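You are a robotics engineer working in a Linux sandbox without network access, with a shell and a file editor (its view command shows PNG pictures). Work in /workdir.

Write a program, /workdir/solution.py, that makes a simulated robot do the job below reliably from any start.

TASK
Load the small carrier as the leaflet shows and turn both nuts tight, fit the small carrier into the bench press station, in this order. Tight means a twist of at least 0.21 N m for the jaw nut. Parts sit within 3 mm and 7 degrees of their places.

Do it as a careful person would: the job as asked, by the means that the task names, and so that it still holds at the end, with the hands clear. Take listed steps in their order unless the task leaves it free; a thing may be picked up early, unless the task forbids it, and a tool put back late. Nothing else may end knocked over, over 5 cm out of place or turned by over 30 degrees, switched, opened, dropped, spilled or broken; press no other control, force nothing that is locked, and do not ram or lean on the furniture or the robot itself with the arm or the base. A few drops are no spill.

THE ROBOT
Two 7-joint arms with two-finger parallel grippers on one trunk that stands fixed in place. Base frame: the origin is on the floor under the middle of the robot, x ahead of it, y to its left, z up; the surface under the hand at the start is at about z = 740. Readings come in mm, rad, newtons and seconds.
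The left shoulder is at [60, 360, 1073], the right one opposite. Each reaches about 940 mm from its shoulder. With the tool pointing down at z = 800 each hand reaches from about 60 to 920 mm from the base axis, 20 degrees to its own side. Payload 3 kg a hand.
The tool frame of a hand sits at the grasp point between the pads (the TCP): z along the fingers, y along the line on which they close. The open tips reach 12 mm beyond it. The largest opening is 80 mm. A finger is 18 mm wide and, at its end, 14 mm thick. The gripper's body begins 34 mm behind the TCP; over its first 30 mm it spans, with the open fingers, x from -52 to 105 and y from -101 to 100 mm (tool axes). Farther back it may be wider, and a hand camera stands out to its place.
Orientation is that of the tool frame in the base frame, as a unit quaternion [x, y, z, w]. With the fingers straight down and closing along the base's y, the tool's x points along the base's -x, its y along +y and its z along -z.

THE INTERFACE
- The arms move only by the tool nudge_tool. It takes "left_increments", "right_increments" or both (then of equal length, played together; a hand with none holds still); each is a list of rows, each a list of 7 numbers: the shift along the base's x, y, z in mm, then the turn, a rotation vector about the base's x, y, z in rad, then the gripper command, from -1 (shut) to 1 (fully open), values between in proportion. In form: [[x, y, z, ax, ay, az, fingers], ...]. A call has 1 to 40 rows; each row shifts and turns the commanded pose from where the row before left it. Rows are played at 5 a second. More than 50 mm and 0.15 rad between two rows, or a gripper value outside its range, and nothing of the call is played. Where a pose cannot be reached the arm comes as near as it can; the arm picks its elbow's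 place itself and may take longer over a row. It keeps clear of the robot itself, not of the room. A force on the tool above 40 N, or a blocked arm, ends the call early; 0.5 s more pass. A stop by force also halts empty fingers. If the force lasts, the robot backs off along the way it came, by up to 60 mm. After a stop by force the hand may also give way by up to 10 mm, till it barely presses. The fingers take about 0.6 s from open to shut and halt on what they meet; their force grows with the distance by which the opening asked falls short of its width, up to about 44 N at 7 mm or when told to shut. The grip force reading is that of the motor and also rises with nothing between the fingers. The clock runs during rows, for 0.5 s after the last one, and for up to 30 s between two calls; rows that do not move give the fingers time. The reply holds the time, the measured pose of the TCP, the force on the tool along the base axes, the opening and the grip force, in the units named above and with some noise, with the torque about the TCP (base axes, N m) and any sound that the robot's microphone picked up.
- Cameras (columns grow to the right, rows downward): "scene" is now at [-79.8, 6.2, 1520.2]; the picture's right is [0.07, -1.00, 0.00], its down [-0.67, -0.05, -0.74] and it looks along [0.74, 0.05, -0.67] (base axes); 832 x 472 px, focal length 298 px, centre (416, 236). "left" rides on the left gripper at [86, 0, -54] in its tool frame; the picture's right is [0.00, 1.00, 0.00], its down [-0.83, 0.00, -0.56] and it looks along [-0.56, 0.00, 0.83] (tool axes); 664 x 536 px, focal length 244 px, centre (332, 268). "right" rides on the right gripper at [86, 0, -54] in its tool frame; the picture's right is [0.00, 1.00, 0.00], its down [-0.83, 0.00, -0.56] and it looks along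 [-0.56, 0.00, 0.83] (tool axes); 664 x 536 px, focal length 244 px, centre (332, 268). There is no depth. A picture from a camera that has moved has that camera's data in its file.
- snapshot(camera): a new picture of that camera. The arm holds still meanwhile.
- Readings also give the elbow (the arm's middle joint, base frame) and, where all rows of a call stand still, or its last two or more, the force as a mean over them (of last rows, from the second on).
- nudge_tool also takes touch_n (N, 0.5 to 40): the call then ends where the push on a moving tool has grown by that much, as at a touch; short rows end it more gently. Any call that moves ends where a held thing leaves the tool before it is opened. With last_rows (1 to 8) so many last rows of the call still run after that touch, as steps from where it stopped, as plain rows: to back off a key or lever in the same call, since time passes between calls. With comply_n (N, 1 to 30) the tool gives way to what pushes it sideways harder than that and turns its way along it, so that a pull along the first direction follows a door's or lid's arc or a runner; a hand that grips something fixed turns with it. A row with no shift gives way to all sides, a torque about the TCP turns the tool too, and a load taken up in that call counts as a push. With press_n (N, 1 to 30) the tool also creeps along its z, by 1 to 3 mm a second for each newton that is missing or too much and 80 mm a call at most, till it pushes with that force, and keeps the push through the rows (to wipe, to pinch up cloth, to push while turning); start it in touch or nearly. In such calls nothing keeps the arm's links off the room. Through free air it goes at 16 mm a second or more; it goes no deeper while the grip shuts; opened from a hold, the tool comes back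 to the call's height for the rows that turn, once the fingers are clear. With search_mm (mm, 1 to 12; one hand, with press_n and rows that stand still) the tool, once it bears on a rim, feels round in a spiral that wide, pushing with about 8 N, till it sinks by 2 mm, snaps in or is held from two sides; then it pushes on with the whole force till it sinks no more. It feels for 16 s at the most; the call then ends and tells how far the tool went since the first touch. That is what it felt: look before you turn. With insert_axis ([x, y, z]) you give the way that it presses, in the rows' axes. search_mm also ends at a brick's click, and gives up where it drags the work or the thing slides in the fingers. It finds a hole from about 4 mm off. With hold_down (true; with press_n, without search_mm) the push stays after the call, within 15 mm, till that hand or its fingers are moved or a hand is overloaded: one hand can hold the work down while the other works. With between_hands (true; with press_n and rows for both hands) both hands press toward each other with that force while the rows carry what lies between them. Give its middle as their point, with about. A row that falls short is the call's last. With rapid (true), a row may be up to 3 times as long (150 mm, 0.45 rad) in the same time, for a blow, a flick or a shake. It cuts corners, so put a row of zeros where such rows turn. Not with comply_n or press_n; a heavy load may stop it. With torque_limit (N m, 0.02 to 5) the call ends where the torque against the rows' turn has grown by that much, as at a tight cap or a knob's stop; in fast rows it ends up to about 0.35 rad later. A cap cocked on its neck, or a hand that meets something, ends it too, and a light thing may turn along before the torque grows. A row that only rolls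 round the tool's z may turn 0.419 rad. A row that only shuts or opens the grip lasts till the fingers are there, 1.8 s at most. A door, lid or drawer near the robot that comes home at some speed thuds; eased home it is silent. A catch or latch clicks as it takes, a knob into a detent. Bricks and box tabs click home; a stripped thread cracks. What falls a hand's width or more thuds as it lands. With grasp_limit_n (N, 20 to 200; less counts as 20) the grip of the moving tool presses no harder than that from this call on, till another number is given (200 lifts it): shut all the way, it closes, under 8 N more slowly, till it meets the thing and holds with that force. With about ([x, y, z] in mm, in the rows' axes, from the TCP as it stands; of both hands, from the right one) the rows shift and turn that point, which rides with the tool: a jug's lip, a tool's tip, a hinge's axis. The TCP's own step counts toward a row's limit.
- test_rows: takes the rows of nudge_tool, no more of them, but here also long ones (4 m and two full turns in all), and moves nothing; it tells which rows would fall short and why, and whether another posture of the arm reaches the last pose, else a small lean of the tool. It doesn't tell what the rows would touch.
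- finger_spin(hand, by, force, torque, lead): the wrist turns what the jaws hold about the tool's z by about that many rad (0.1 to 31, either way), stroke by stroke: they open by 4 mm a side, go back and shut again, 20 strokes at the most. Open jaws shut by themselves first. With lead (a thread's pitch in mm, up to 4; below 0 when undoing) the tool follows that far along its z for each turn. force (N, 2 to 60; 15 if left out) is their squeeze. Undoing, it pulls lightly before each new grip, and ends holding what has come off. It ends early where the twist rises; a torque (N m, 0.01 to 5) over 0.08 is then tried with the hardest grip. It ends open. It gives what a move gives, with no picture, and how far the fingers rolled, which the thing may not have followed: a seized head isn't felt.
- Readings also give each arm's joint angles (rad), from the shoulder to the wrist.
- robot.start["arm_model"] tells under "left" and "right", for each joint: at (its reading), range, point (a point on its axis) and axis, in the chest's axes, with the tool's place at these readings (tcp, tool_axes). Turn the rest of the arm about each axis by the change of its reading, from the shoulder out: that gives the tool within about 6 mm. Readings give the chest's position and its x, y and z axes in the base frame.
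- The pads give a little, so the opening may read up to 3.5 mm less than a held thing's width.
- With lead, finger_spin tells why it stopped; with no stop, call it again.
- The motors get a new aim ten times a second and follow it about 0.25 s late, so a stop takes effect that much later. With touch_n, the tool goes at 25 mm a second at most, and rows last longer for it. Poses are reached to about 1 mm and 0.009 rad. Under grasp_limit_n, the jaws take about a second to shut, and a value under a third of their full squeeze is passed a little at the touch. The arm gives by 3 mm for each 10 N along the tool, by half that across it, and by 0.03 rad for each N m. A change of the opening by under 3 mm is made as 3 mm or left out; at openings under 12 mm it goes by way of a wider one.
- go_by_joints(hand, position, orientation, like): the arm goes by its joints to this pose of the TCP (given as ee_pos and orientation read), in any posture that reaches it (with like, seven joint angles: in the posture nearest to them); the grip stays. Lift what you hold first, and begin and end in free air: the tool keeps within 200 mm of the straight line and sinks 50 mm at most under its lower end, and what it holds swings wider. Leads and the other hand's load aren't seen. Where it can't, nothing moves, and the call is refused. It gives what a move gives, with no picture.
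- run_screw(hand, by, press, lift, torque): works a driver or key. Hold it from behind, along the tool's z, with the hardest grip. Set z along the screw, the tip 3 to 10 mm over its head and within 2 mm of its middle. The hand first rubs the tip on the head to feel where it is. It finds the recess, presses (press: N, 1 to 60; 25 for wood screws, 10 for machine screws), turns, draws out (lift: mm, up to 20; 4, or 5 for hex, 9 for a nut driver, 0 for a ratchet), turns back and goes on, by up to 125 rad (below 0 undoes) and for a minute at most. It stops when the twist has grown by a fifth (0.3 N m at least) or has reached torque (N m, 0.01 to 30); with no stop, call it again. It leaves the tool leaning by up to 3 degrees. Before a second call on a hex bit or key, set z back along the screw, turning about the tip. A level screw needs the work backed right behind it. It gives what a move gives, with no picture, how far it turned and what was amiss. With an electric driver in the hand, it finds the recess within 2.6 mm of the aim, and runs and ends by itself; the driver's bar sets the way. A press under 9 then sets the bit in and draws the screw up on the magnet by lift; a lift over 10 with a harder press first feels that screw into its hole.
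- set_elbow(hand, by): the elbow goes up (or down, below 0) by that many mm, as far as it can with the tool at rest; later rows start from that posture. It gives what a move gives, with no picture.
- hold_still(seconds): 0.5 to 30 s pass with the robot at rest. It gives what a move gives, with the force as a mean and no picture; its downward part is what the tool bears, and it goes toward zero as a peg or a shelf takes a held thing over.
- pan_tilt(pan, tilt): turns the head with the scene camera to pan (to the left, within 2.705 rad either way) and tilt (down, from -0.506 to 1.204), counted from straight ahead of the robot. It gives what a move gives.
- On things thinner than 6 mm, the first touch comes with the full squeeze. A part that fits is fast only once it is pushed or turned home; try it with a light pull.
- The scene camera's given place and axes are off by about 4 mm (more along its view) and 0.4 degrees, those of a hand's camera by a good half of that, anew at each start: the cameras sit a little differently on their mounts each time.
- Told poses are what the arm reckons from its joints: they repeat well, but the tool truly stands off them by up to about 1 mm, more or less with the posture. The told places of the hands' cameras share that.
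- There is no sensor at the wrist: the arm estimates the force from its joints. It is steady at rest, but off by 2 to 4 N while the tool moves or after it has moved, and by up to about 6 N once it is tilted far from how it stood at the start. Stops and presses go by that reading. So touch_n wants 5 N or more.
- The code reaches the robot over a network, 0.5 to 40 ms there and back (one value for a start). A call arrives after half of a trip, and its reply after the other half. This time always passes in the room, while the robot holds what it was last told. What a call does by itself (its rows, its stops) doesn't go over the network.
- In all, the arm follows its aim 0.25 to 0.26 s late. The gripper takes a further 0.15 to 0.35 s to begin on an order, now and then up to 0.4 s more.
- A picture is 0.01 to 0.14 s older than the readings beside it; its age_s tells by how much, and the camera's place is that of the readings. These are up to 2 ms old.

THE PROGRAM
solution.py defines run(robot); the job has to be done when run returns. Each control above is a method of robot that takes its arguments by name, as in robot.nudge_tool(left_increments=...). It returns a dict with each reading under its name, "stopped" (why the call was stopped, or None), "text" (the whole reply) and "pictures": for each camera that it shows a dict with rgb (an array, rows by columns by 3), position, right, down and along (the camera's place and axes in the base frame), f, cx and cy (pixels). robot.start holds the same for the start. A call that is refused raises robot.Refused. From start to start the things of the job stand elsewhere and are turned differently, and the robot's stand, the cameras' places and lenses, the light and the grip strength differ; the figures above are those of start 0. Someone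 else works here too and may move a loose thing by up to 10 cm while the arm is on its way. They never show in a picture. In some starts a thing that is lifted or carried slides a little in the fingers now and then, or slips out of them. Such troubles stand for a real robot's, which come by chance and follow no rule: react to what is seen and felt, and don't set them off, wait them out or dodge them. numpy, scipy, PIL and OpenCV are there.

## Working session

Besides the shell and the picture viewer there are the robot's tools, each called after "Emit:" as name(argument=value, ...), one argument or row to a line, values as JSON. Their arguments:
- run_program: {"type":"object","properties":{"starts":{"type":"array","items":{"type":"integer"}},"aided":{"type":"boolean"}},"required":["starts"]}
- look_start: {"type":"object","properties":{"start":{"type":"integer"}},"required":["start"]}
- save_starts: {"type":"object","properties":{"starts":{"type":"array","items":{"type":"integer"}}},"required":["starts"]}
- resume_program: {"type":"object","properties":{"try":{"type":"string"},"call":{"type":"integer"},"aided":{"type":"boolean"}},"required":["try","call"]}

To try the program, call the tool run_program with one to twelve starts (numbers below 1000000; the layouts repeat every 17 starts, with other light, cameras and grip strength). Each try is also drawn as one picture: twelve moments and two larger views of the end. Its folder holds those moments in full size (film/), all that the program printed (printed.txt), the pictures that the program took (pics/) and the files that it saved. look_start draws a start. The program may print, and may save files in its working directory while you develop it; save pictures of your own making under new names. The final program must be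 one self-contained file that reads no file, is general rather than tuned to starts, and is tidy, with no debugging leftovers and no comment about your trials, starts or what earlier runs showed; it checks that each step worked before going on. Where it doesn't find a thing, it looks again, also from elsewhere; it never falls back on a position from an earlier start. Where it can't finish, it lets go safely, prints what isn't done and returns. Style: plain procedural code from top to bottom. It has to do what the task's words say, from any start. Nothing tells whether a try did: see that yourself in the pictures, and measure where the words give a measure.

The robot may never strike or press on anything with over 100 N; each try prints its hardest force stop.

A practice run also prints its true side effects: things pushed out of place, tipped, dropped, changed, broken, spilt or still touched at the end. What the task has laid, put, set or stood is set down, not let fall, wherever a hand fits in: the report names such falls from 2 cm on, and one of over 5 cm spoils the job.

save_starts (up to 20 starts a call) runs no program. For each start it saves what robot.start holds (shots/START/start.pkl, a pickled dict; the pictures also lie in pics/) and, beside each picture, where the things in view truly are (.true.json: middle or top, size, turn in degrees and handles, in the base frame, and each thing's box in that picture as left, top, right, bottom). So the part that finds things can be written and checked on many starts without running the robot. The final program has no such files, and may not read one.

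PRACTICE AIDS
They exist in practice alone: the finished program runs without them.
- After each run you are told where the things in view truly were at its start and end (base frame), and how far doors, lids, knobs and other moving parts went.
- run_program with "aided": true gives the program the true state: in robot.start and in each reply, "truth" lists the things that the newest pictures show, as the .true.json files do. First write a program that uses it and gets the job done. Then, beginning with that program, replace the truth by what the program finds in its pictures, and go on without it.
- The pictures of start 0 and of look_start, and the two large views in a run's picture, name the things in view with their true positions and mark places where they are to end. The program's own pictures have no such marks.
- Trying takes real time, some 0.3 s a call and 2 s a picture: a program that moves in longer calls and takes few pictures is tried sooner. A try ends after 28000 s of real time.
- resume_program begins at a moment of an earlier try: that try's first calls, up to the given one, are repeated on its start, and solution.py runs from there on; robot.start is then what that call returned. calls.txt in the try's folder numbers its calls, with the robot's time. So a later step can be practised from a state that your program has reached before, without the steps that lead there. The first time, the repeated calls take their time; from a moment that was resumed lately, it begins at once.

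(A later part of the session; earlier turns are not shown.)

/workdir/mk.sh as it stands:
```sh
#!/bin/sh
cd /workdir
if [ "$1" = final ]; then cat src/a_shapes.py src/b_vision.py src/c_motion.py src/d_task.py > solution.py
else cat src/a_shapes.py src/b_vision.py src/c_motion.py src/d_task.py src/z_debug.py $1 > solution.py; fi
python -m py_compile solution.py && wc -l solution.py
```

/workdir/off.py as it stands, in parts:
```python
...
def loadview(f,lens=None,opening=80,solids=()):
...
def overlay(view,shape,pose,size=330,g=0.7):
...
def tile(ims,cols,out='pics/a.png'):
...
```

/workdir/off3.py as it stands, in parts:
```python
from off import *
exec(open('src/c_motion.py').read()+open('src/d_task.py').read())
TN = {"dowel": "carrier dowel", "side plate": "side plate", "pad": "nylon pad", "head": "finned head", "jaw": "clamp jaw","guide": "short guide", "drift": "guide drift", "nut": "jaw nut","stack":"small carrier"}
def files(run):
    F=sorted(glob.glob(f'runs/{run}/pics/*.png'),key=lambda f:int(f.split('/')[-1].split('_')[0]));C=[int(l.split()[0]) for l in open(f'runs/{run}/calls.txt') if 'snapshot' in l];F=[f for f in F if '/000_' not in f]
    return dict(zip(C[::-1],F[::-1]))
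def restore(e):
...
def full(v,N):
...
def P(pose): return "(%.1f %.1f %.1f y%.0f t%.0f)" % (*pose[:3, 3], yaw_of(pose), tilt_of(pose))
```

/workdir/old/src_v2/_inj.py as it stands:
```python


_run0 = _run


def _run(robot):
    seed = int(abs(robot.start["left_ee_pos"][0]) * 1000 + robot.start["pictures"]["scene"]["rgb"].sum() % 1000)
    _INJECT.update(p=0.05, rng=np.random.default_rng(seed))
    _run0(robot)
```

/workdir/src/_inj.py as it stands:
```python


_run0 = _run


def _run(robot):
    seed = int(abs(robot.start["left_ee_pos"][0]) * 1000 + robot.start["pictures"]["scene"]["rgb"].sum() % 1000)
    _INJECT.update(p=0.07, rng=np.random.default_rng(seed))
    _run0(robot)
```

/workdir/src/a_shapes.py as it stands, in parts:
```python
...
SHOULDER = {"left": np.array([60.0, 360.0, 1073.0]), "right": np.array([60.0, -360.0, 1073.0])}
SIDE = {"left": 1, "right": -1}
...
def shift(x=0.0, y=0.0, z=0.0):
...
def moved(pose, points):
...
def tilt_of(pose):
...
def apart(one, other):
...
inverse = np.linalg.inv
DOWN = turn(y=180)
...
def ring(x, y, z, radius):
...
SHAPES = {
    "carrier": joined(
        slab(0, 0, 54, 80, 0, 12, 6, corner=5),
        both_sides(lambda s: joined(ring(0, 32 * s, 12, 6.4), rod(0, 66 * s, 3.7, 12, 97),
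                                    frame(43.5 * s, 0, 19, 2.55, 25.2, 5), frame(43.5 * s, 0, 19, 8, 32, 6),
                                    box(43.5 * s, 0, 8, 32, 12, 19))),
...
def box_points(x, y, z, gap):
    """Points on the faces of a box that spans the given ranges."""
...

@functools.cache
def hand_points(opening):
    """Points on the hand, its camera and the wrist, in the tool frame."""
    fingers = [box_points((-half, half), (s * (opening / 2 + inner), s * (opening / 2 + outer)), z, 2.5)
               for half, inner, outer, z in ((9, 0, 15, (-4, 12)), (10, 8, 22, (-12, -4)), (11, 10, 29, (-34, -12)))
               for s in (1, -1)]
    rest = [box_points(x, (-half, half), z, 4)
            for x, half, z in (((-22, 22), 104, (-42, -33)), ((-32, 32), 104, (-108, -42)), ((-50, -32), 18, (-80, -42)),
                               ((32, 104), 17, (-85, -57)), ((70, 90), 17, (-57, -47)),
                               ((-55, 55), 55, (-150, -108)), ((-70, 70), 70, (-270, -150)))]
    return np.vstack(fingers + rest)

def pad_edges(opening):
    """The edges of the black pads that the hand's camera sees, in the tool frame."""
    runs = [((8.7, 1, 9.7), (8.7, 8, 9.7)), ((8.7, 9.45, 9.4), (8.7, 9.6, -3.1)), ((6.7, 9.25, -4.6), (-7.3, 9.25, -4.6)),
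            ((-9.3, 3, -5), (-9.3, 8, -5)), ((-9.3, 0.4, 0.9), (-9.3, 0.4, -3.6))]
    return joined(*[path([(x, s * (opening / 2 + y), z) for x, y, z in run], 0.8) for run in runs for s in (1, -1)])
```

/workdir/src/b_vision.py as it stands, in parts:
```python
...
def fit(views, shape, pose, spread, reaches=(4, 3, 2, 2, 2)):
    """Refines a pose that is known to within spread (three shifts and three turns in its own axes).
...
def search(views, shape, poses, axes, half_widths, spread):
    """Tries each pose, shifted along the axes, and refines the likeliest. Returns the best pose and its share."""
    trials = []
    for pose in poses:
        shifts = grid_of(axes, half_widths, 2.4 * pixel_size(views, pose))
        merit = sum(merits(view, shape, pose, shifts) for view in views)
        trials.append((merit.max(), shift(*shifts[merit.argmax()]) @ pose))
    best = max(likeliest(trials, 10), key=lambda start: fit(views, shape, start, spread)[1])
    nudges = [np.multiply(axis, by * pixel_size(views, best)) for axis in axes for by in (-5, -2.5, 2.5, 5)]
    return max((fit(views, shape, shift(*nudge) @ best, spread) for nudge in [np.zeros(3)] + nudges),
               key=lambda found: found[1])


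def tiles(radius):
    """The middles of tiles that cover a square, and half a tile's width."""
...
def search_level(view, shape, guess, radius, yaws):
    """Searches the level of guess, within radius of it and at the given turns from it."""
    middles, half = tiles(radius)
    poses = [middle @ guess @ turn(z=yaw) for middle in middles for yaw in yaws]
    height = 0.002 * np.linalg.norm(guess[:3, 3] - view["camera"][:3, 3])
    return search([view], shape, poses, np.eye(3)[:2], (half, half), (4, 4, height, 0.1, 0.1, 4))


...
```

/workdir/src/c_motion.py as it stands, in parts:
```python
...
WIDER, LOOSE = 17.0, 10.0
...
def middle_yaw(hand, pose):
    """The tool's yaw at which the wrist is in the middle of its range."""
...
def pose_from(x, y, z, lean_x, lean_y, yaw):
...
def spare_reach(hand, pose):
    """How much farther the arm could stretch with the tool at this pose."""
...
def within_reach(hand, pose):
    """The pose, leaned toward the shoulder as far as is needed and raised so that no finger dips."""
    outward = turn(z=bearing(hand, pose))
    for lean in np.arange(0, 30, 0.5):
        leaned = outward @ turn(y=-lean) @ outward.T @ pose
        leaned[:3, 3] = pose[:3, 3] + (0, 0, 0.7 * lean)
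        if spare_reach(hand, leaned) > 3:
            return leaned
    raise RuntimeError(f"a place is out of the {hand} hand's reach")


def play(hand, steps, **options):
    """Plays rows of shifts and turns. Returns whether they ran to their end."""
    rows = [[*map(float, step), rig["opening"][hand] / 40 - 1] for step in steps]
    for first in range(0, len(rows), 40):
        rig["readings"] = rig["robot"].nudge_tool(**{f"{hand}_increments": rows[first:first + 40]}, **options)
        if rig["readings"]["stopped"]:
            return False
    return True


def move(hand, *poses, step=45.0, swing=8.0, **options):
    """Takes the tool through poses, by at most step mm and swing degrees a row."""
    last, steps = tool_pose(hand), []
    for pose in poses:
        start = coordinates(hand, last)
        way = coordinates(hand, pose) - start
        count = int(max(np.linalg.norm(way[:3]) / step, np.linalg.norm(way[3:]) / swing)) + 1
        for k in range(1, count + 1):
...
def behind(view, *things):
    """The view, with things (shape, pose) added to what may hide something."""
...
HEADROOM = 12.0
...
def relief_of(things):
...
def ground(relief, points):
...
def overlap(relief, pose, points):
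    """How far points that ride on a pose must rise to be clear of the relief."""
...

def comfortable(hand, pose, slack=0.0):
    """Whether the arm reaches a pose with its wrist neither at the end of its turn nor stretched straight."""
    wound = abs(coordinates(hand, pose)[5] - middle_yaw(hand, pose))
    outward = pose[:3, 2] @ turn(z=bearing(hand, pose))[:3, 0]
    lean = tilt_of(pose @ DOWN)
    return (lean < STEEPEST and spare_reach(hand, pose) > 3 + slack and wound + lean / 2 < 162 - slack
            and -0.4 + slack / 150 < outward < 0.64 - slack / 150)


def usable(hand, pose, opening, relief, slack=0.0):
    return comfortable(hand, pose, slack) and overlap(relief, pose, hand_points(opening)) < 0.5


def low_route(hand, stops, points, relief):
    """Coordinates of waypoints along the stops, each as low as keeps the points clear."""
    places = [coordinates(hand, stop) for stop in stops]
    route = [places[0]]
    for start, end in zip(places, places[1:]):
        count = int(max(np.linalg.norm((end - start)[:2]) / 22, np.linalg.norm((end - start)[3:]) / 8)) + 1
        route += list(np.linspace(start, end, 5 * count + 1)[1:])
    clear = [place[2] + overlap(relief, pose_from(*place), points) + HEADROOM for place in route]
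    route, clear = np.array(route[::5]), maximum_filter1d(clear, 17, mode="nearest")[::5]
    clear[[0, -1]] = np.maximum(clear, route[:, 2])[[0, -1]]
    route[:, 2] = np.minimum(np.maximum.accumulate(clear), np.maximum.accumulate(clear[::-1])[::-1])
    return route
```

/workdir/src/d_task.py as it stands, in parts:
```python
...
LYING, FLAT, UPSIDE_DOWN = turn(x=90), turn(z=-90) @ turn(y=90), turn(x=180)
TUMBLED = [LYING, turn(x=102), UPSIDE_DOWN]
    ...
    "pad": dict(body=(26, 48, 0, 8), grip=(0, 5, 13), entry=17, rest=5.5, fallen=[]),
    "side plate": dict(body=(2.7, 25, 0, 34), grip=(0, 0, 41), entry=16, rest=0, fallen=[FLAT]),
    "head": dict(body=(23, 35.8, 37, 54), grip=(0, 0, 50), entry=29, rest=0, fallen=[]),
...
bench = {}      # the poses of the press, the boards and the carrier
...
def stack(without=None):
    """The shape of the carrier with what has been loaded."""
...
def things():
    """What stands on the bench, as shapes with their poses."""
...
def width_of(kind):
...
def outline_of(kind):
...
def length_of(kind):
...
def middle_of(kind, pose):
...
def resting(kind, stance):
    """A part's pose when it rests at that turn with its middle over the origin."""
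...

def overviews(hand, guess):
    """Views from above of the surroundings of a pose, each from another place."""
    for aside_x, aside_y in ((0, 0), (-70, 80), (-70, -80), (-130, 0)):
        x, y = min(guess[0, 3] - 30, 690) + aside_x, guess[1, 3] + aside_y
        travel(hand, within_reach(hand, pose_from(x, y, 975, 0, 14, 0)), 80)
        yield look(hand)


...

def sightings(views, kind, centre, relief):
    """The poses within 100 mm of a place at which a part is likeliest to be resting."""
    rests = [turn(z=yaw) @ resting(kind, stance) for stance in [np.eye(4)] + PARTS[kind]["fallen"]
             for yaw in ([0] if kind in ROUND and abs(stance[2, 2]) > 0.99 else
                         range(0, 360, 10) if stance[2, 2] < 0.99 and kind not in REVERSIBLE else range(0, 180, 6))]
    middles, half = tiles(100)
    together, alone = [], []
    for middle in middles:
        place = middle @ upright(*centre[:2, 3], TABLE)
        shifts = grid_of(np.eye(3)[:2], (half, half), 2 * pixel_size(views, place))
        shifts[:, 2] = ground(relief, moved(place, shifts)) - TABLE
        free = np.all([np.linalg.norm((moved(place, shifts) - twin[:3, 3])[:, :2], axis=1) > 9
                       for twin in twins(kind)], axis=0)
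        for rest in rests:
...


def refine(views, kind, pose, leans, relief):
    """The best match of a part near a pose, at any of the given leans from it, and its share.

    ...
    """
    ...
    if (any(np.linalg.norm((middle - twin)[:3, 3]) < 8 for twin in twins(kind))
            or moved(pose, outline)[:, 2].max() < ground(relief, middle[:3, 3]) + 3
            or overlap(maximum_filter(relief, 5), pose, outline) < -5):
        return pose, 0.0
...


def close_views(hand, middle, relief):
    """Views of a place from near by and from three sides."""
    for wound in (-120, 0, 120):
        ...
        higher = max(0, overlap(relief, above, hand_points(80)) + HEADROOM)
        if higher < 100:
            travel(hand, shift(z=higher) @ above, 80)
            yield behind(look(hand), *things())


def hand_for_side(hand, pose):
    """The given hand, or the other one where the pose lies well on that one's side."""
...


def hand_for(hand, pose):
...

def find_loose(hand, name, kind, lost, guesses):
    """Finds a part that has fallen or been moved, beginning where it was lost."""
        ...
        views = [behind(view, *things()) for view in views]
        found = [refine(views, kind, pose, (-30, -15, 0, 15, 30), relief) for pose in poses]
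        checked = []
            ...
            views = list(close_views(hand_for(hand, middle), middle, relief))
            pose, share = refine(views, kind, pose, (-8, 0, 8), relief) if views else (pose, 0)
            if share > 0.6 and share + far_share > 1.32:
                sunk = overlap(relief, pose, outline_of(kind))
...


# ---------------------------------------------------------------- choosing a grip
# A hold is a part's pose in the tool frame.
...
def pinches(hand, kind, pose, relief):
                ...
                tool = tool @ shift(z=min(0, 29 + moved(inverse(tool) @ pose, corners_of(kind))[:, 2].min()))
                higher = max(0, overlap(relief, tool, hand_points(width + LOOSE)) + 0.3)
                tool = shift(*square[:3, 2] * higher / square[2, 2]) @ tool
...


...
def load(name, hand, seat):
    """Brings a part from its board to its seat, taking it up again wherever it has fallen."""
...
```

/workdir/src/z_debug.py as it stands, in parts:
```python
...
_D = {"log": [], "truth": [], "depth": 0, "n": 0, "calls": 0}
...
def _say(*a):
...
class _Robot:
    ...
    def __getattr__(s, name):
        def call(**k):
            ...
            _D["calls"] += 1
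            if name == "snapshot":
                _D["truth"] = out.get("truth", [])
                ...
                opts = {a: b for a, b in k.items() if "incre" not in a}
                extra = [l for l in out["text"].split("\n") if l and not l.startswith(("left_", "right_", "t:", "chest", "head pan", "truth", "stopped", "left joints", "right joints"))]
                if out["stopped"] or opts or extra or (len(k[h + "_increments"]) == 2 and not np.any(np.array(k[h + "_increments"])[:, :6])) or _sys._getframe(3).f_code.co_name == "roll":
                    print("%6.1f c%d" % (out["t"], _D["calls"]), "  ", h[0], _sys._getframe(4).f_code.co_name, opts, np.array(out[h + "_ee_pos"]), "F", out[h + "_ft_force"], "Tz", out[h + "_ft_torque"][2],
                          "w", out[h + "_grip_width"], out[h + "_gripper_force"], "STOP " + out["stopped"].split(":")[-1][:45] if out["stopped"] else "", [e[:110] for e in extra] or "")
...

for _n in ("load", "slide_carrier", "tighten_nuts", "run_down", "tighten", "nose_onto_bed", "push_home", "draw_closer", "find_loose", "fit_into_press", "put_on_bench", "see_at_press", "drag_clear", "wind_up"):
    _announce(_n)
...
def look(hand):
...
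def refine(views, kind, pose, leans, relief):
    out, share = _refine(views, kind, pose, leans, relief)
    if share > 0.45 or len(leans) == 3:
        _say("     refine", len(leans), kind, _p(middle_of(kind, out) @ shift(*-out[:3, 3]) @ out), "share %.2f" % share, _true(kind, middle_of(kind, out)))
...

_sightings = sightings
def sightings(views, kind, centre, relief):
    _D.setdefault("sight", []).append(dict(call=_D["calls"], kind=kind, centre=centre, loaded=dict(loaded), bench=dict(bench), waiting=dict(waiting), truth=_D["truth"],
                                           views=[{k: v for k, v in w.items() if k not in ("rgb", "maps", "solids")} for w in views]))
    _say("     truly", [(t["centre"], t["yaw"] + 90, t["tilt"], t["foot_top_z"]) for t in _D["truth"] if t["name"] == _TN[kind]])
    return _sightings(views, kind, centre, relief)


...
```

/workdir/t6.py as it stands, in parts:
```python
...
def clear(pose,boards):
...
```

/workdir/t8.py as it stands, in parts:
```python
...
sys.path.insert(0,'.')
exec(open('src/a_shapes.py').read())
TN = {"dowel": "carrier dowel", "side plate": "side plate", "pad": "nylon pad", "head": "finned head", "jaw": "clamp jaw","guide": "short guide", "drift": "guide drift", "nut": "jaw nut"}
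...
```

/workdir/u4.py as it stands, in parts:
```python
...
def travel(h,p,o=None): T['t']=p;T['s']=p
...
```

```bash
cd /workdir && ./pl.sh 027_start1 1296 1304 | cut -c1-160; cat > ed.py <<'EOF'
class Ed:
    def __init__(s,f): s.f=f;s.s=open(f).read()
    def swap(s,a,b,new):
        i=s.s.index(a);j=s.s.index(b,i);s.s=s.s[:i]+new+s.s[j:]
    def rep(s,a,b):
        assert s.s.count(a)==1,(a,s.s.count(a));s.s=s.s.replace(a,b)
    def __enter__(s): return s
    def __exit__(s,t,*a):
        if t is None: open(s.f,'w').write(s.s)
EOF
python - <<'EOF'
from ed import Ed
with Ed('src/a_shapes.py') as e:
    e.rep('''def pad_edges(opening):''','''@functools.cache
def forearm_points():
    """Points on the forearm's end, which bulges out along the wrist's axis (y) and runs back along -z."""
    rim = ring(0, 0, 0, 57)["edges"][::2, :2]
    side = [(x, y, z) for x, z in rim for y in range(0, 121, 5)]
    end = [(x * share, 133, z * share) for x, z in rim for share in np.arange(0.1, 0.95, 0.09)]
    return np.vstack([side, end, box_points((-42, 42), (60, 125), (-150, 0), 5)])


def pad_edges(opening):''')
with Ed('src/c_motion.py') as e:
    e.rep('''        if spare_reach(hand, leaned) > 3:
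            return leaned
    raise RuntimeError(f"a place is out of the {hand} hand's reach")
''','''        if spare_reach(hand, leaned) > 3:
            break
    return leaned


def forearm_pose(hand, pose):
    """Where the forearm ends for a tool pose, with the elbow up and y toward the other arm."""
    flange = moved(pose, (0, 0, -207))
    wrist = flange
    for _ in range(3):
        span = wrist - SHOULDER[hand]
        length = np.linalg.norm(span)
        dip = np.arccos(np.clip((length ** 2 + 393 ** 2 - 327 ** 2) / (2 * length * 393), -1, 1)) + np.arctan(82.5 / 384)
        level = np.cross((0, 0, 1), span)
        along = Rotation.from_rotvec(dip * level / np.linalg.norm(level)).apply(span / length)
        axis = np.cross(along, pose[:3, 2])
        axis /= np.linalg.norm(axis)
        wrist = flange - 88 * np.cross(pose[:3, 2], axis)
    forearm = shift(*wrist)
    forearm[:3, :3] = np.stack([np.cross(-SIDE[hand] * axis, along), -SIDE[hand] * axis, along], 1)
    return forearm
''')
    e.rep('''    return comfortable(hand, pose, slack) and overlap(relief, pose, hand_points(opening)) < 0.5
''','''    return comfortable(hand, pose, slack) and arm_overlap(hand, relief, pose, hand_points(opening)) < 0.5
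''')
    e.rep('''def comfortable(hand''','''def arm_overlap(hand, relief, pose, points):
    """How far the tool must rise for both the points that ride on it and the forearm to be clear."""
    return max(overlap(relief, pose, points), overlap(relief, forearm_pose(hand, pose), forearm_points()))


def comfortable(hand''')
    e.rep("place[2] + overlap(relief, pose_from(*place), points) + HEADROOM","place[2] + arm_overlap(hand, relief, pose_from(*place), points) + HEADROOM")
with Ed('src/d_task.py') as e:
    e.rep("fallen=[FLAT])","fallen=[FLAT] + TUMBLED)")
    e.rep("higher = max(0, overlap(relief, tool, hand_points(width + LOOSE)) + 0.3)","higher = max(0, arm_overlap(hand, relief, tool, hand_points(width + LOOSE)) + 0.3)")
    e.rep("        if higher < 100:\n","        if higher < 100 and spare_reach(hand, above) > 0:\n")
    e.rep("ground(relief, middle[:3, 3]) + 3\n","ground(relief, middle[:3, 3]) + 0.6 * min(width_of(kind), length_of(kind))\n")
    e.rep('''            pose, share = refine(views, kind, pose, (-8, 0, 8), relief) if views else (pose, 0)
''','''            for leans in (WIDE, (-7, 0, 7)):
                pose, share = refine(views, kind, pose, leans, relief) if views else (pose, 0)
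''')
    e.rep("refine(views, kind, pose, (-30, -15, 0, 15, 30), relief) for pose in poses","refine(views, kind, pose, WIDE, relief) for pose in poses")
    e.rep('''def overviews(hand''','''WIDE = (-30, -15, 0, 15, 30)


def overviews(hand''')
EOF
cat > u6.py <<'EOF'
from off3 import *
T=shift(785.4,179.4,774.5);T[:3,:3]=Rotation.from_quat([0.711,0.55,0.353,-0.259]).as_matrix()
run='027_start1';L,S,G=pickle.load(open(f'runs/{run}/log.pkl','rb'));N=files(run);restore(G[3]);relief=relief_of(things())
print(forearm_pose('left',T),overlap(relief,forearm_pose('left',T),forearm_points()),len(forearm_points()))
for c in [(786.3,178.2,778.8,50,-13,-105),(785.7,179.5,783.3,50,-13,-105),(779.6,161,782.6,50,-13,-105),(781.1,316.4,785.3,52,0,-90),(783.6,320.1,785.9,52,0,-90),(780.5,303,776.8,52,0,-90),(560.8,340,756,52,0,-90),(779.8,322.9,811.7,52,0,-90)]:
    p=pose_from(*c);print(c,overlap(relief,forearm_pose('left',p),forearm_points()))
# compare with the true forearm from logged joint angles
s=pickle.load(open('shots/1/start.pkl','rb'))
def fk(h,q):
    m=s['arm_model'][h];M=np.eye(4);out=[]
    for a,p,ax,qq in zip(m['at'],m['point'],m['axis'],q):
        out.append((moved(M,p)+(0,0,1073),M[:3,:3]@ax));R=np.eye(4);R[:3,:3]=Rotation.from_rotvec(np.array(ax)*(qq-a)).as_matrix();M=M@shift(*p)@R@shift(*-np.array(p))
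    return out
E=[]
for run in('027_start1','025_start34'):
  for e in pickle.load(open(f'runs/{run}/log.pkl','rb'))[0]:
    for h in SIDE:
        r=e['r'];T=shift(*r[h+'_ee_pos']);T[:3,:3]=Rotation.from_quat(r[h+'_orientation']).as_matrix()
        if T[2,3]>900: continue
        w,ax=fk(h,r[h+'_joint angles'])[5];F=forearm_pose(h,T)
        E.append((round(tilt_of(T@DOWN)),*(w-SIDE[h]*ax*120-moved(F,(0,120,0))).round()))
E=np.unique(np.array(E),axis=0);print(len(E),np.percentile(abs(E[:,1:]),[50,90,100],axis=0));print(E[E[:,0]>15])
EOF
python u6.py
```

```text
2366.8 c1296 #1296 follow_carrier stack (639.4 88.6 739.9 y-1.3 t0.1) share 0.69 | true-est [0. 0.2] z [740.0, 838.0] yaw -1.0 tilt 0
2366.8 c1296 #1296 seen_seated guide (640.7 106.4 801.0 y178.7 t1.5) share 0.89 | true-est [-0.7 -0.4] z [800.0, 840.0] yaw 159.0 tilt 0
2366.8 c1296 == load right guide right
2371.3 c1299 #1299 over_part guide (657.6 -73.7 743.9 y162.6 t0.0) share 0.43 | true-est [ -3.6 -12.3] z [744.0, 784.0] yaw -17.0 tilt 0
Stopped: a place is out of the right hand's reach. Not done: loading the guides and drifts, fitting into the press.
[[ -0.02  -0.68   0.73 678.86]
 [ -0.88  -0.34  -0.34  72.1 ]
 [  0.48  -0.65  -0.59 941.02]
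 [  0.     0.     0.     1.  ]] 10.309586108762005 4570
(786.3, 178.2, 778.8, 50, -13, -105) 10.133169146329692
(785.7, 179.5, 783.3, 50, -13, -105) 5.54735383163586
(779.6, 161, 782.6, 50, -13, -105) -1.7625299151560512
(781.1, 316.4, 785.3, 52, 0, -90) 2.4736129731556957
(783.6, 320.1, 785.9, 52, 0, -90) 1.2837009161770538
(780.5, 303, 776.8, 52, 0, -90) 3.3322933376634865
(560.8, 340, 756, 52, 0, -90) -113.12578730043288
(779.8, 322.9, 811.7, 52, 0, -90) -22.702795224242664
153 [[  8.   23.    0. ]
 [105.2 129.8  60.4]
 [134.  215.   75. ]]
[[  19.    2.  -97.   -0.]
 [  20.   -1. -110.   -6.]
 [  30. -134. -131.  -75.]
 [  30. -133. -130.  -74.]
 [  30. -131. -130.  -75.]
 [  30. -131. -130.  -74.]
 [  30. -130. -131.  -75.]
 [  30. -130. -131.  -74.]
 [  30. -130. -130.  -75.]
 [  30. -130. -130.  -74.]
 [  30. -129. -131.  -75.]
 [  30. -129. -130.  -75.]
 [  30. -129. -130.  -74.]
 [  30. -128. -130.  -75.]
 [  30. -128. -130.  -74.]
 [  30. -128. -129.  -75.]
 [  30. -128. -129.  -74.]
 [  30. -107. -132.  -62.]
 [  30.  -97.  -23.  -54.]
 [  30.  -96.  -24.  -54.]
 [  30.  -96.  -23.  -54.]
 [  30.  -95.  -23.  -54.]
 [  30.  -95.  -23.  -53.]
 [  30.  -94.  -24.  -53.]
 [  30.  -94.  -23.  -53.]
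 [  30.  -93.  -24.  -53.]
 [  30.  -93.  -23.  -53.]
 [  30.  -72.  -25.  -40.]
 [  38.  -42.  -52.  -51.]
 [  38.   57. -189.   -5.]
 [  39.   98. -215.    8.]]
```

```bash
cd /workdir && grep " find " runs/027_start1/printed.txt | grep -v "stack" | awk '{print $2,$5,$6,$7,$8,$9,$10,$13}' | grep jaw; grep " find " runs/027_start1/printed.txt | grep head | awk '{print $2,$7,$8,$10,$13}' | tr '\n' ';'
```

```text
c3 jaw board (709.0 -126.2 740.3 y-17.3 1.00
c990 jaw board (708.8 -126.4 740.4 y-17.4 0.98
c1305 jaw board (708.8 -126.1 740.2 y-17.4 1.00
c1359 jaw board (709.0 -126.2 740.2 y-17.4 1.00
c7 (734.2 383.7 y-14.5 0.89;c45 (734.3 383.8 y-14.5 0.94;c82 (734.3 383.6 y-14.6 0.89;c130 (734.2 384.1 y-14.5 0.92;c167 (734.2 383.8 y-14.5 0.92;c222 (734.3 383.7 y-14.6 0.91;c261 (734.2 383.8 y-14.5 0.92;c307 (734.1 383.6 y-14.6 0.92;c353 (734.6 383.9 y-14.6 0.93;c410 (734.2 383.6 y-14.6 0.93;c498 (734.3 383.8 y-14.6 0.93;c534 (734.2 383.8 y-14.6 0.93;c585 (734.3 383.7 y-14.5 0.92;c630 (734.3 383.8 y-14.5 0.92;c655 (734.2 383.8 y-14.5 0.90;c680 (734.5 383.9 y-14.5 0.92;c716 (734.4 383.9 y-14.5 0.93;c741 (734.5 383.8 y-14.5 0.91;c777 (734.2 383.5 y-14.6 0.92;
```

```bash
cd /workdir && cat > u7.py <<'EOF'
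from off3 import *
run='027_start1';L,S,G=pickle.load(open(f'runs/{run}/log.pkl','rb'));N=files(run)
e=[e for e in L if e['call']==1299][0];restore(e);v=behind(full(e['views'][0],N),*things())
guess=e['args'][0];p,s=fit([v],SHAPES['guide'],guess,(4,4,.3,.1,.1,4));print(P(guess),P(p),s)
tile([v['rgb'].astype(np.uint8)[::-1,::-1],overlay(v,SHAPES['guide'],p),overlay(v,SHAPES['guide'],e['pose'])],3)
EOF
python u7.py
```

```text
(653.4 -86.0 744.0 y163 t0) (654.1 -86.4 744.1 y163 t0) 0.8252480059854499
```

```bash
cd /workdir && python - <<'EOF'
from ed import Ed
with Ed('src/b_vision.py') as e:
    e.rep("        trials.append((merit.max(), shift(*shifts[merit.argmax()]) @ pose))\n","        trials += [(merit[k], shift(*shifts[k]) @ pose) for k in {merit.argmax(), len(shifts) // 2}]\n")
with Ed('src/a_shapes.py') as e:
    e.swap('    """Points on the forearm\'s end','def pad_edges','''    """Points round the forearm's end, which bulges out along the wrist's axis (y) and runs back along -z."""
    rim = ring(0, 0, 0, 70)["edges"][::2, :2]
    side = [(x, y, z) for x, z in rim for y in range(0, 126, 5)]
    end = [(x * share, 150 - 25 * share ** 2, z * share) for x, z in rim for share in np.arange(0.1, 1, 0.08)]
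    return np.vstack([side, end, box_points((-50, 50), (60, 130), (-150, 0), 5)])


''')
with Ed('src/z_debug.py') as e:
    e.rep('''extra = [l for l in out["text"].split("\\n") if l and not l.startswith((''','''extra = [l for l in out["text"].split("\\n") if l and "joints allow" not in l and not l.startswith(("hardest press", "stops so far", ''')
    e.rep('_sys._getframe(4).f_code.co_name, opts','_sys._getframe(4).f_code.co_name.replace("<genexpr>", "carry"), opts')
    e.rep('"drag_clear", "wind_up")','"drag_clear", "wind_up", "pick")') if 0 else None
    e.rep("if share > 0.45 or len(leans) == 3:","if share > 0.5 and len(leans) == 5 or len(leans) == 3:")
    e.rep('''    _D.setdefault("sight", [])''','''    _D["truth"] = _D["truth"] + [t for t in _D.get("all", []) if False]
    _D.setdefault("sight", [])''') if 0 else None
EOF
cat > u8.py <<'EOF'
from off3 import *
import sys
# re-run close refinement on saved close views
for run,calls in (('027_start36',(265,292)),('027_start1',(185,279,325,428,603,380,72,148))):
  L,S,G=pickle.load(open(f'runs/{run}/log.pkl','rb'));N=files(run);seen=set()
  C=[int(l.split()[0]) for l in open(f'runs/{run}/calls.txt') if 'snapshot' in l]
  for c in calls:
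    g=[g for g in G if g['call']<=c][-1];restore(g);kind=g['kind'];relief=relief_of(things())
    lens=inverse(g['views'][0]['tool'])@g['views'][0]['camera']
    close=[behind(loadview(N[k],lens),*things()) for k in C[C.index(c)-2:C.index(c)+1]]
    views=[full(v,N) for v in g['views']];poses=sightings(views,kind,g['centre'],relief);views=[behind(v,*things()) for v in views]
    found=sorted((refine(views,kind,p,WIDE,relief) for p in poses),key=lambda f:-f[1])
    T=[t for t in g['truth'] if t['name']==TN[kind]];print(run,c,[(t['centre'],t['tilt']) for t in T]);shown=[]
    for p,s in found:
        m=middle_of(kind,p)[:3,3]
        if s<.5 or any(np.linalg.norm(m-o)<15 for o in shown): continue
        shown.append(m);txt='   far %s t%.0f %.2f'%(m.round(),tilt_of(p),s)
        if np.linalg.norm(m[:2]-close[1]['tool'][:2,3])<20:
            for leans in (WIDE,(-7,0,7)):
                t0=time.time();p,s=refine(close,kind,p,leans,relief);txt+=' -> %s t%.0f %.2f (%.0fs)'%(middle_of(kind,p)[:3,3].round(),tilt_of(p),s,time.time()-t0)
        print(txt,flush=True)
EOF
python u6.py | sed -n 4,13p; OMP_NUM_THREADS=1 python u8.py
```

```text
 [  0.     0.     0.     1.  ]] 26.216426399515285 5714
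(786.3, 178.2, 778.8, 50, -13, -105) 23.653552074752724
(785.7, 179.5, 783.3, 50, -13, -105) 18.063245478538192
(779.6, 161, 782.6, 50, -13, -105) 14.867742710705556
(781.1, 316.4, 785.3, 52, 0, -90) 5.872244455499867
(783.6, 320.1, 785.9, 52, 0, -90) 4.846928550019129
(780.5, 303, 776.8, 52, 0, -90) 14.728622466081788
(560.8, 340, 756, 52, 0, -90) -99.14217515170833
(779.8, 322.9, 811.7, 52, 0, -90) -19.751481631890215
153 [[  8.   23.    0. ]
027_start36 265 [([624.0, 148.0, 782.0], 72), ([684.0, 88.0, 766.0], 0)]
   far [625. 149. 782.] t73 0.85 -> [624. 148. 782.] t72 0.79 (2s) -> [624. 148. 782.] t72 0.79 (1s)
027_start36 292 [([624.0, 148.0, 782.0], 72), ([684.0, 88.0, 766.0], 0)]
   far [625. 149. 782.] t73 0.83 -> [624. 148. 782.] t72 0.78 (2s) -> [624. 148. 782.] t72 0.78 (1s)
027_start1 185 [([652.0, 483.0, 757.0], 0), ([783.0, 190.0, 746.0], 90)]
   far [780. 191. 748.] t115 0.65 -> [783. 189. 746.] t90 0.76 (2s) -> [783. 189. 746.] t90 0.78 (1s)
027_start1 279 [([652.0, 483.0, 757.0], 0), ([784.0, 190.0, 746.0], 90)]
   far [782. 191. 746.] t121 0.66 -> [784. 190. 746.] t93 0.48 (1s) -> [784. 190. 746.] t90 0.73 (0s)
   far [884. 109. 752.] t129 0.63
   far [686. 106. 758.] t107 0.61
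027_start1 325 [([652.0, 483.0, 757.0], 0), ([784.0, 190.0, 746.0], 90)]
   far [778. 188. 750.] t134 0.65 -> [782. 190. 751.] t117 0.42 (1s) -> [784. 190. 748.] t103 0.51 (0s)
027_start1 428 [([652.0, 483.0, 757.0], 0), ([780.0, 171.0, 746.0], 90)]
   far [775. 174. 743.] t126 0.67 -> [780. 171. 747.] t97 0.65 (1s) -> [780. 170. 746.] t90 0.75 (0s)
027_start1 603 [([708.0, 343.0, 760.0], 90), ([655.0, 122.0, 756.0], 0)]
   far [772. 273. 758.] t125 0.66 -> [769. 277. 750.] t177 0.00 (1s) -> [769. 277. 750.] t179 0.00 (0s)
   far [709. 343. 755.] t96 0.64
027_start1 380 [([652.0, 483.0, 757.0], 0), ([784.0, 190.0, 746.0], 90)]
   far [784. 190. 743.] t86 0.65
   far [698. 103. 756.] t119 0.55 -> [702. 101. 747.] t89 0.00 (1s) -> [700. 105. 753.] t95 0.00 (0s)
027_start1 72 [([652.0, 483.0, 757.0], 0), ([692.0, 239.0, 746.0], 90)]
   far [691. 238. 747.] t93 0.63 -> [692. 238. 746.] t90 0.82 (1s) -> [692. 238. 746.] t90 0.82 (0s)
027_start1 148 [([652.0, 483.0, 757.0], 0), ([783.0, 190.0, 746.0], 90)]
   far [783. 189. 743.] t91 0.66
```

```bash
cd /workdir && python - <<'EOF'
from ed import Ed
with Ed('src/d_task.py') as e:
    e.rep('''WIDE = (-30, -15, 0, 15, 30)


''','')
    e.rep('''def sightings(views, kind, centre, relief):
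    """The poses within 100 mm of a place at which a part is likeliest to be resting."""''','''def sightings(views, kind, centre, radius, relief):
    """The poses within radius of a place at which a part is likeliest to be resting."""''')
    e.rep("middles, half = tiles(100)","middles, half = tiles(radius)")
    e.swap('def find_loose','# ---------------------------------------------------------------- choosing a grip','''def ranked(views, kind, poses, relief):
    """The matches of a part near the given poses, the best first."""
    views = [behind(view, *things()) for view in views]
    return sorted((refine(views, kind, pose, (-30, -15, 0, 15, 30), relief) for pose in poses), key=lambda match: -match[1])


def look_closely(hand, kind, guess, relief):
    """Looks at a supposed part from near by and from three sides. Returns its pose and its share."""
    middle, views = middle_of(kind, guess), []
    hand = hand_for(hand, middle)
    for wound in (-120, 0, 120):
        above = within_reach(hand, pose_from(*middle[:2, 3], middle[2, 3] + 60, 0, 0, middle_yaw(hand, middle) + wound))
        higher = max(0, overlap(relief, above, hand_points(80)) + HEADROOM)
        if higher < 100 and spare_reach(hand, above) > 0:
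            travel(hand, shift(z=higher) @ above, 80)
            views.append(look(hand))
    if not views:
        return guess, 0.0
    pose, _ = ranked(views, kind, [guess] + sightings(views, kind, middle, 12, relief)[:3], relief)[0]
    pose, share = refine([behind(view, *things()) for view in views], kind, pose, (-7, 0, 7), relief)
    sunk = overlap(relief, pose, outline_of(kind))
    return shift(z=sunk) @ pose if abs(sunk) < 2 else pose, share


def find_loose(hand, name, kind, lost, guesses):
    """Finds a part that has fallen or been moved, beginning where it was lost."""
    relief, checked = relief_of(things()), []
    elsewhere = [bench["press"] @ shift(x, y) for x in (-350, -160) for y in range(-320, 631, 190)]
    for centre in [lost] + sorted(elsewhere, key=lambda centre: apart(centre, lost)):
        views = list(itertools.islice(overviews(hand_for(hand, centre), centre), 3))
        poses = sightings(views, kind, centre, 100, relief) + [guess for guess in guesses if apart(guess, centre) < 150]
        for guess, far_share in ranked(views, kind, poses, relief):
            middle = middle_of(kind, guess)
            if far_share > 0.55 and sum(apart(middle, other) < 12 for other in checked) == 0:
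                checked.append(middle)
                pose, share = look_closely(hand, kind, guess, relief)
                if share > 0.6 and share + far_share > 1.3:
                    return pose
    raise RuntimeError(f"the {name} was not found")


''')
    e.swap('def close_views','def hand_for_side','')
    e.rep("sum(apart(middle, other) < 12 for other in checked) == 0","all(apart(middle, other) > 12 for other in checked)")
with Ed('src/z_debug.py') as e:
    e.rep("def sightings(views, kind, centre, relief):","def sightings(views, kind, centre, radius, relief):")
    e.rep("dict(call=_D[\"calls\"], kind=kind, centre=centre,","dict(call=_D[\"calls\"], kind=kind, centre=centre, radius=radius,")
    e.rep("    _say(\"     truly\"","    radius > 50 and _say(\"     truly\"")
    e.rep("_sightings(views, kind, centre, relief)\n","_sightings(views, kind, centre, radius, relief)\n")
EOF
cat > u8.py <<'EOF'
from off3 import *
import sys,off3
for run,calls in (('027_start36',(247,256,265,319,328,355)),('027_start1',(185,279,325,428,603,380,72,148,1377,1395,1431,516,552)),('025_start34',(69,517,937)))[int(sys.argv[1])::2]:
  L,S,G=pickle.load(open(f'runs/{run}/log.pkl','rb'));N=files(run);seen=set()
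  C=[int(l.split()[0]) for l in open(f'runs/{run}/calls.txt') if 'snapshot' in l]
  for c in calls:
    g=[g for g in G if g['call']<=c][-1];restore(g);kind=g['kind'];relief=relief_of(things())
    lens=inverse(g['views'][0]['tool'])@g['views'][0]['camera']
    close=[loadview(N[k],lens) for k in C[C.index(c)-2:C.index(c)+1]]
    middle=shift(*close[1]['tool'][:2,3],750);t0=time.time()
    pose,s0=ranked(close,kind,sightings(close,kind,middle,12,relief)[:3],relief)[0]
    p,s=refine([behind(v,*things()) for v in close],kind,pose,(-7,0,7),relief)
    print(run,c,[(t['centre'],t['tilt']) for t in g['truth'] if t['name']==TN[kind]],'%s t%.0f %.2f %.2f (%.0fs)'%(middle_of(kind,p)[:3,3].round(),tilt_of(p),s0,s,time.time()-t0),flush=True)
EOF
(OMP_NUM_THREADS=1 python u8.py 0 > /tmp/o0 2>&1 &  OMP_NUM_THREADS=1 python u8.py 1 > /tmp/o1 2>&1; wait); cat /tmp/o0 /tmp/o1 | cut -c1-200
```

```text
027_start36 247 [([624.0, 148.0, 782.0], 72), ([684.0, 88.0, 766.0], 0)] [611. 143. 738.] t100 0.41 0.00 (5s)
027_start36 256 [([624.0, 148.0, 782.0], 72), ([684.0, 88.0, 766.0], 0)] [594.  96. 748.] t131 0.51 0.53 (5s)
027_start36 265 [([624.0, 148.0, 782.0], 72), ([684.0, 88.0, 766.0], 0)] [624. 149. 782.] t106 0.48 0.49 (5s)
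027_start36 319 [([624.0, 148.0, 782.0], 72), ([684.0, 88.0, 766.0], 0)] [712. -45. 755.] t89 0.34 0.00 (6s)
027_start36 328 [([624.0, 148.0, 782.0], 72), ([684.0, 88.0, 766.0], 0)] [634.  51. 789.] t179 0.40 0.41 (7s)
027_start36 355 [([624.0, 148.0, 782.0], 72), ([684.0, 88.0, 766.0], 0)] [666. 376. 777.] t95 0.26 0.20 (6s)
025_start34 69 [([657.0, 482.0, 757.0], 0), ([670.0, 385.0, 767.0], 0)] [670. 385. 767.] t1 0.67 0.67 (4s)
025_start34 517 [([561.0, 341.0, 763.0], 0), ([684.0, 92.0, 766.0], 0)] [561. 341. 763.] t0 0.69 0.68 (6s)
025_start34 937 [([675.0, -137.0, 764.0], 0), ([675.0, -181.0, 764.0], 0)] [ 675. -137.  763.] t0 0.36 0.90 (6s)
027_start1 185 [([652.0, 483.0, 757.0], 0), ([783.0, 190.0, 746.0], 90)] [783. 189. 746.] t90 0.78 0.77 (4s)
027_start1 279 [([652.0, 483.0, 757.0], 0), ([784.0, 190.0, 746.0], 90)] [784. 189. 746.] t90 0.75 0.73 (4s)
027_start1 325 [([652.0, 483.0, 757.0], 0), ([784.0, 190.0, 746.0], 90)] [784. 190. 747.] t90 0.73 0.72 (4s)
027_start1 428 [([652.0, 483.0, 757.0], 0), ([780.0, 171.0, 746.0], 90)] [780. 170. 746.] t90 0.75 0.78 (4s)
027_start1 603 [([708.0, 343.0, 760.0], 90), ([655.0, 122.0, 756.0], 0)] [762. 279. 753.] t43 0.35 0.00 (4s)
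027_start1 380 [([652.0, 483.0, 757.0], 0), ([784.0, 190.0, 746.0], 90)] [692. 103. 757.] t119 0.43 0.41 (4s)
027_start1 72 [([652.0, 483.0, 757.0], 0), ([692.0, 239.0, 746.0], 90)] [692. 238. 746.] t90 0.84 0.83 (4s)
027_start1 148 [([652.0, 483.0, 757.0], 0), ([783.0, 190.0, 746.0], 90)] [681. 103. 757.] t104 0.00 0.00 (4s)
027_start1 1377 [([548.0, 745.0, 8.0], 90), ([628.0, -170.0, 761.0], 0)] [632. 106. 851.] t102 0.33 0.32 (5s)
027_start1 1395 [([548.0, 745.0, 8.0], 90), ([628.0, -170.0, 761.0], 0)] [612.  51. 765.] t122 0.00 0.00 (3s)
027_start1 1431 [([548.0, 745.0, 8.0], 90), ([628.0, -170.0, 761.0], 0)] [591.  92. 789.] t94 0.46 0.46 (5s)
027_start1 516 [([652.0, 483.0, 757.0], 0), ([780.0, 311.0, 768.0], 90)] [781. 310. 768.] t90 0.69 0.70 (4s)
027_start1 552 [([652.0, 483.0, 757.0], 0), ([781.0, 311.0, 775.0], 0)] [781. 311. 775.] t0 0.73 0.71 (4s)
```

```bash
cd /workdir && sed -i 's/if share > 0.6 and share + far_share > 1.3:/if share > 0.62:/' src/d_task.py && ./mk.sh src/_inj.py
```

```text
1658 solution.py
```

Emit:
run_program(
  starts=[5,36],
  aided=true,
)

```text
start 5: the program ran to its end; ended at 1972 s after 1051 calls; force stops 0; side effects: none; picture: runs/029_start5/film.png
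truly, at the start (base frame, mm): small carrier middle [723.0, 83.0, 789.0], turned -92.0 degrees; carrier dowel middle [657.0, 506.0, 757.0], turned -115.0 degrees; side plate middle [701.0, 458.0, 767.0], turned -115.0 degrees; carrier dowel middle [638.0, 465.0, 757.0], turned -115.0 degrees; side plate middle [659.0, 367.0, 767.0], turned -115.0 degrees; nylon pad middle [749.0, 312.0, 758.0], turned -115.0 degrees; finned head middle [801.0, 425.0, 781.0], turned -115.0 degrees; clamp jaw middle [778.0, -120.0, 763.0], turned -67.0 degrees; short guide middle [635.0, -108.0, 764.0], turned -67.0 degrees; guide drift middle [669.0, -190.0, 761.0], turned -67.0 degrees; short guide middle [652.0, -149.0, 764.0], turned -67.0 degrees; guide drift middle [687.0, -230.0, 761.0], turned -67.0 degrees; jaw nut middle [701.0, -109.0, 765.0], turned -67.0 degrees; jaw nut middle [732.0, -183.0, 765.0], turned -67.0 degrees; bench press station top [910.0, 90.0, 770.0], turned -90.0 degrees; jaw board middle [721.0, -144.0, 752.0], turned -67.0 degrees
truly, at the end (base frame, mm): small carrier middle [745.0, 87.0, 789.0], turned -90.0 degrees; side plate middle [751.0, 87.0, 766.0], turned -90.0 degrees; nylon pad middle [795.0, 87.0, 756.0], turned 90.0 degrees; finned head middle [795.0, 87.0, 787.0], turned 90.0 degrees; clamp jaw middle [795.0, 87.0, 819.0], turned -90.0 degrees; short guide middle [795.0, 105.0, 820.0], turned -104.0 degrees; guide drift middle [795.0, 105.0, 843.0], turned -46.0 degrees; short guide middle [796.0, 69.0, 820.0], turned 109.0 degrees; guide drift middle [795.0, 69.0, 843.0], turned -82.0 degrees; jaw nut middle [795.0, 21.0, 831.0], turned 161.0 degrees; jaw nut middle [794.0, 153.0, 831.0], turned -122.0 degrees; bench press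 station top [910.0, 90.0, 770.0], turned -90.0 degrees; head board middle [721.0, 394.0, 747.0], turned -115.0 degrees; jaw board middle [721.0, -144.0, 752.0], turned -67.0 degrees
 F [-0.8, -0.3, -0.9] Tz 0.02 w 54.5 0.0  ['left hand out of reach, approached as far as the arm can: row 3 (row 3: joint 1 at its end (1 is at the should']
1932.7 c1032 == see_at_press
1936.3 c1035   #1035 see_at_press stack (795.7 86.9 741.9 y0.7 t0.2) share 0.90 | true-est [-1.3  0.5] z [740.0, 838.0] yaw 0.0 tilt 0
1936.3 c1035   #1035 see_at_press press (962.6 89.9 741.2 y0.2 t0.1) share 1.00 
1936.3 c1035 == nose_onto_bed
1944.8 c1036    l travel {} [776.7  87.4 904.8] F [0.2, 0.5, -0.5] Tz -0.1 w 54.1 0.0  ['left hand out of reach, approached as far as the arm can: row 11 (row 11: joint 1 at its end (1 is at the shou']
1945.7 c1037    l nose_onto_bed {'touch_n': 6} [778.1  89.2 901.3] F [-1.2, -0.1, -0.3] Tz 0.07 w 54.1 0.2  ['left hand out of reach, approached as far as the arm can: row 2 (row 2: joint 1 at its end (1 is at the should']
1948.5 c1039    l nose_onto_bed {} [778.1  89.1 902.6] F [-1.3, 0.3, -0.6] Tz -0.03 w 0.0 27.5  
1950.0 c1040    l nose_onto_bed {} [778.1  89.1 902.6] F [-1.5, 0.4, -0.7] Tz -0.02 w 54.5 0.0  
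1951.6 c1041    l nose_onto_bed {} [776.7  91.6 948.6] F [-2.3, 0.2, -0.1] Tz -0.16 w 54.5 0.1  ['left hand out of reach, approached as far as the arm can: row 5 (row 5: joint 1 at its end (1 is at the should']
1951.6 c1041 == see_at_press
1955.1 c1044   #1044 see_at_press stack (795.7 86.7 741.8 y0.7 t0.2) share 0.90 | true-est [-1.3  0.7] z [740.0, 838.0] yaw 0.0 tilt 0
1955.1 c1044   #1044 see_at_press press (962.0 89.8 741.2 y0.2 t0.1) share 0.99 
1955.1 c1044 == nose_onto_bed
1963.3 c1045    l travel {} [776.5  88.3 905. ] F [-1.6, 0.4, -1.5] Tz -0.02 w 54.1 0.0  ['left hand out of reach, approached as far as the arm can: row 11 (row 11: joint 1 at its end (1 is at the shou']
1964.2 c1046    l nose_onto_bed {'touch_n': 6} [777.7  89.7 902. ] F [-1.2, 0.5, -0.3] Tz 0.02 w 54.1 0.0  ['left hand out of reach, approached as far as the arm can: row 2 (row 2: joint 1 at its end (1 is at the should']
1966.5 c1048    l nose_onto_bed {} [777.8  89.4 903.1] F [-1.2, 0.7, -0.4] Tz -0.09 w 0.0 27.2  
1967.8 c1049    l nose_onto_bed {} [777.8  89.4 903.2] F [-1.3, 0.8, -0.5] Tz -0.08 w 53.8 0.1  
1968.9 c1050    l nose_onto_bed {} [777.7  91.  928.2] F [-1.6, 0.8, -1.5] Tz -0.27 w 53.8 0.1  ['left hand out of reach, approached as far as the arm can: row 3 (row 3: joint 1 at its end (1 is at the should']
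Stopped: the carrier does not go home in the press. Not done: fitting into the press.
1968.9 c1050 == wind_up
1972.0 c1051 RETURNED

start 36: the program ran to its end; ended at 586 s after 296 calls; force stops 0; side effects: none; picture: runs/029_start36/film.png
truly, at the start (base frame, mm): small carrier middle [682.0, 93.0, 789.0], turned -90.0 degrees; carrier dowel middle [610.0, 397.0, 757.0], turned -85.0 degrees; side plate middle [672.0, 377.0, 767.0], turned -85.0 degrees; carrier dowel middle [614.0, 352.0, 757.0], turned -85.0 degrees; side plate middle [680.0, 277.0, 767.0], turned -85.0 degrees; nylon pad middle [786.0, 274.0, 758.0], turned -85.0 degrees; finned head middle [775.0, 397.0, 781.0], turned -85.0 degrees; clamp jaw middle [708.0, -105.0, 763.0], turned -88.0 degrees; short guide middle [579.0, -43.0, 764.0], turned -88.0 degrees; guide drift middle [582.0, -131.0, 761.0], turned -88.0 degrees; short guide middle [581.0, -87.0, 764.0], turned -88.0 degrees; guide drift middle [584.0, -175.0, 761.0], turned -88.0 degrees; jaw nut middle [640.0, -67.0, 765.0], turned -88.0 degrees; jaw nut middle [643.0, -147.0, 765.0], turned -88.0 degrees; bench press station top [910.0, 90.0, 770.0], turned -90.0 degrees; head board middle [721.0, 330.0, 747.0], turned -85.0 degrees
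truly, at the end (base frame, mm): small carrier middle [591.0, 90.0, 789.0], turned -90.0 degrees; carrier dowel middle [641.0, 58.0, 756.0], turned 157.0 degrees; side plate middle [741.0, 270.0, 756.0], turned 0.0 degrees; carrier dowel middle [641.0, 122.0, 756.0], turned -90.0 degrees; side plate middle [684.0, 90.0, 766.0], turned -90.0 degrees; nylon pad middle [641.0, 89.0, 756.0], turned -90.0 degrees; finned head middle [775.0, 397.0, 781.0], turned -85.0 degrees; clamp jaw middle [708.0, -105.0, 763.0], turned -88.0 degrees; short guide middle [579.0, -43.0, 764.0], turned -88.0 degrees; guide drift middle [582.0, -131.0, 761.0], turned -88.0 degrees; short guide middle [581.0, -87.0, 764.0], turned -88.0 degrees; guide drift middle [584.0, -175.0, 761.0], turned -88.0 degrees; jaw nut middle [640.0, -67.0, 765.0], turned -88.0 degrees; jaw nut middle [643.0, -147.0, 765.0], turned -88.0 degrees; bench press station top [910.0, 90.0, 770.0], turned -90.0 degrees; head board middle [721.0, 330.0, 747.0], turned -85.0 degrees
.4 -1.5] z [754.0, 759.0] yaw 90.0 tilt 90
 511.9 c277      refine 5 side plate (742.1 271.8 754.6 y-176.9 t101.1) share 0.55 | true-est [-1.1 -1.8] z [754.0, 759.0] yaw 90.0 tilt 90
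 511.9 c277      refine 5 side plate (742.1 271.8 754.6 y-177.0 t101.0) share 0.55 | true-est [-1.1 -1.8] z [754.0, 759.0] yaw 90.0 tilt 90
 511.9 c277      refine 5 side plate (740.9 271.1 756.9 y92.2 t85.1) share 0.56 | true-est [ 0.1 -1.1] z [754.0, 759.0] yaw 90.0 tilt 90
 511.9 c277      refine 5 side plate (739.1 271.5 755.5 y100.9 t88.4) share 0.51 | true-est [ 1.9 -1.5] z [754.0, 759.0] yaw 90.0 tilt 90
 511.9 c277      refine 5 side plate (740.6 271.5 756.9 y-88.1 t90.5) share 0.88 | true-est [ 0.4 -1.5] z [754.0, 759.0] yaw 90.0 tilt 90
 511.9 c277      refine 5 side plate (740.6 271.5 756.9 y-88.1 t90.5) share 0.88 | true-est [ 0.4 -1.5] z [754.0, 759.0] yaw 90.0 tilt 90
 511.9 c277      refine 5 side plate (740.6 271.4 757.0 y-88.3 t90.9) share 0.88 | true-est [ 0.4 -1.4] z [754.0, 759.0] yaw 90.0 tilt 90
 553.2 c286      refine 5 side plate (740.7 270.8 756.4 y-89.3 t89.9) share 0.88 | true-est [ 0.3 -0.8] z [754.0, 759.0] yaw 90.0 tilt 90
 553.2 c286      refine 5 side plate (740.7 270.8 756.4 y-89.3 t89.9) share 0.89 | true-est [ 0.3 -0.8] z [754.0, 759.0] yaw 90.0 tilt 90
 553.2 c286      refine 5 side plate (740.7 270.8 756.4 y-89.3 t89.9) share 0.88 | true-est [ 0.3 -0.8] z [754.0, 759.0] yaw 90.0 tilt 90
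 553.2 c286      refine 5 side plate (740.7 270.9 756.4 y90.6 t90.0) share 0.54 | true-est [ 0.3 -0.9] z [754.0, 759.0] yaw 90.0 tilt 90
 553.2 c286      refine 3 side plate (740.7 270.8 756.4 y-89.3 t90.0) share 0.89 | true-est [ 0.3 -0.8] z [754.0, 759.0] yaw 90.0 tilt 90
 553.2 c286      grasp [740.7 269.4 768.8  52.    0.5 -89.3] in part [-12.1  -0.   24.4] z [ 0.6 -0.  -0.8] y [-0.  1. -0.] w 50
 568.6 c289    l pick {'touch_n': 8} [741.4 269.6 768.8] F [-0.8, 0.2, -2.1] Tz 0.23 w 59.8 0.0  
 570.4 c290    l pick {} [741.3 269.6 768.8] F [-1.0, -0.2, -1.9] Tz 0.2 w 49.3 41.2  
 570.4 c290 == put_on_bench left
Stopped: row 1 steps farther than a row can; nothing moved. Not done: loading the stack, tightening the nuts, loading the guides and drifts, fitting into the press.
 572.6 c291 == wind_up
 579.1 c292    l let_go {'touch_n': 6} [741.2 269.5 768.8] F [-2.1, -1.6, -2.1] Tz -0.07 w 49.3 41.0 STOP  the force on the tool changed by as much as  
 580.4 c293    l let_go {} [741.3 269.5 768.8] F [-2.0, -2.0, -2.2] Tz -0.05 w 59.2 0.1  
 586.2 c295 RETURNED
```

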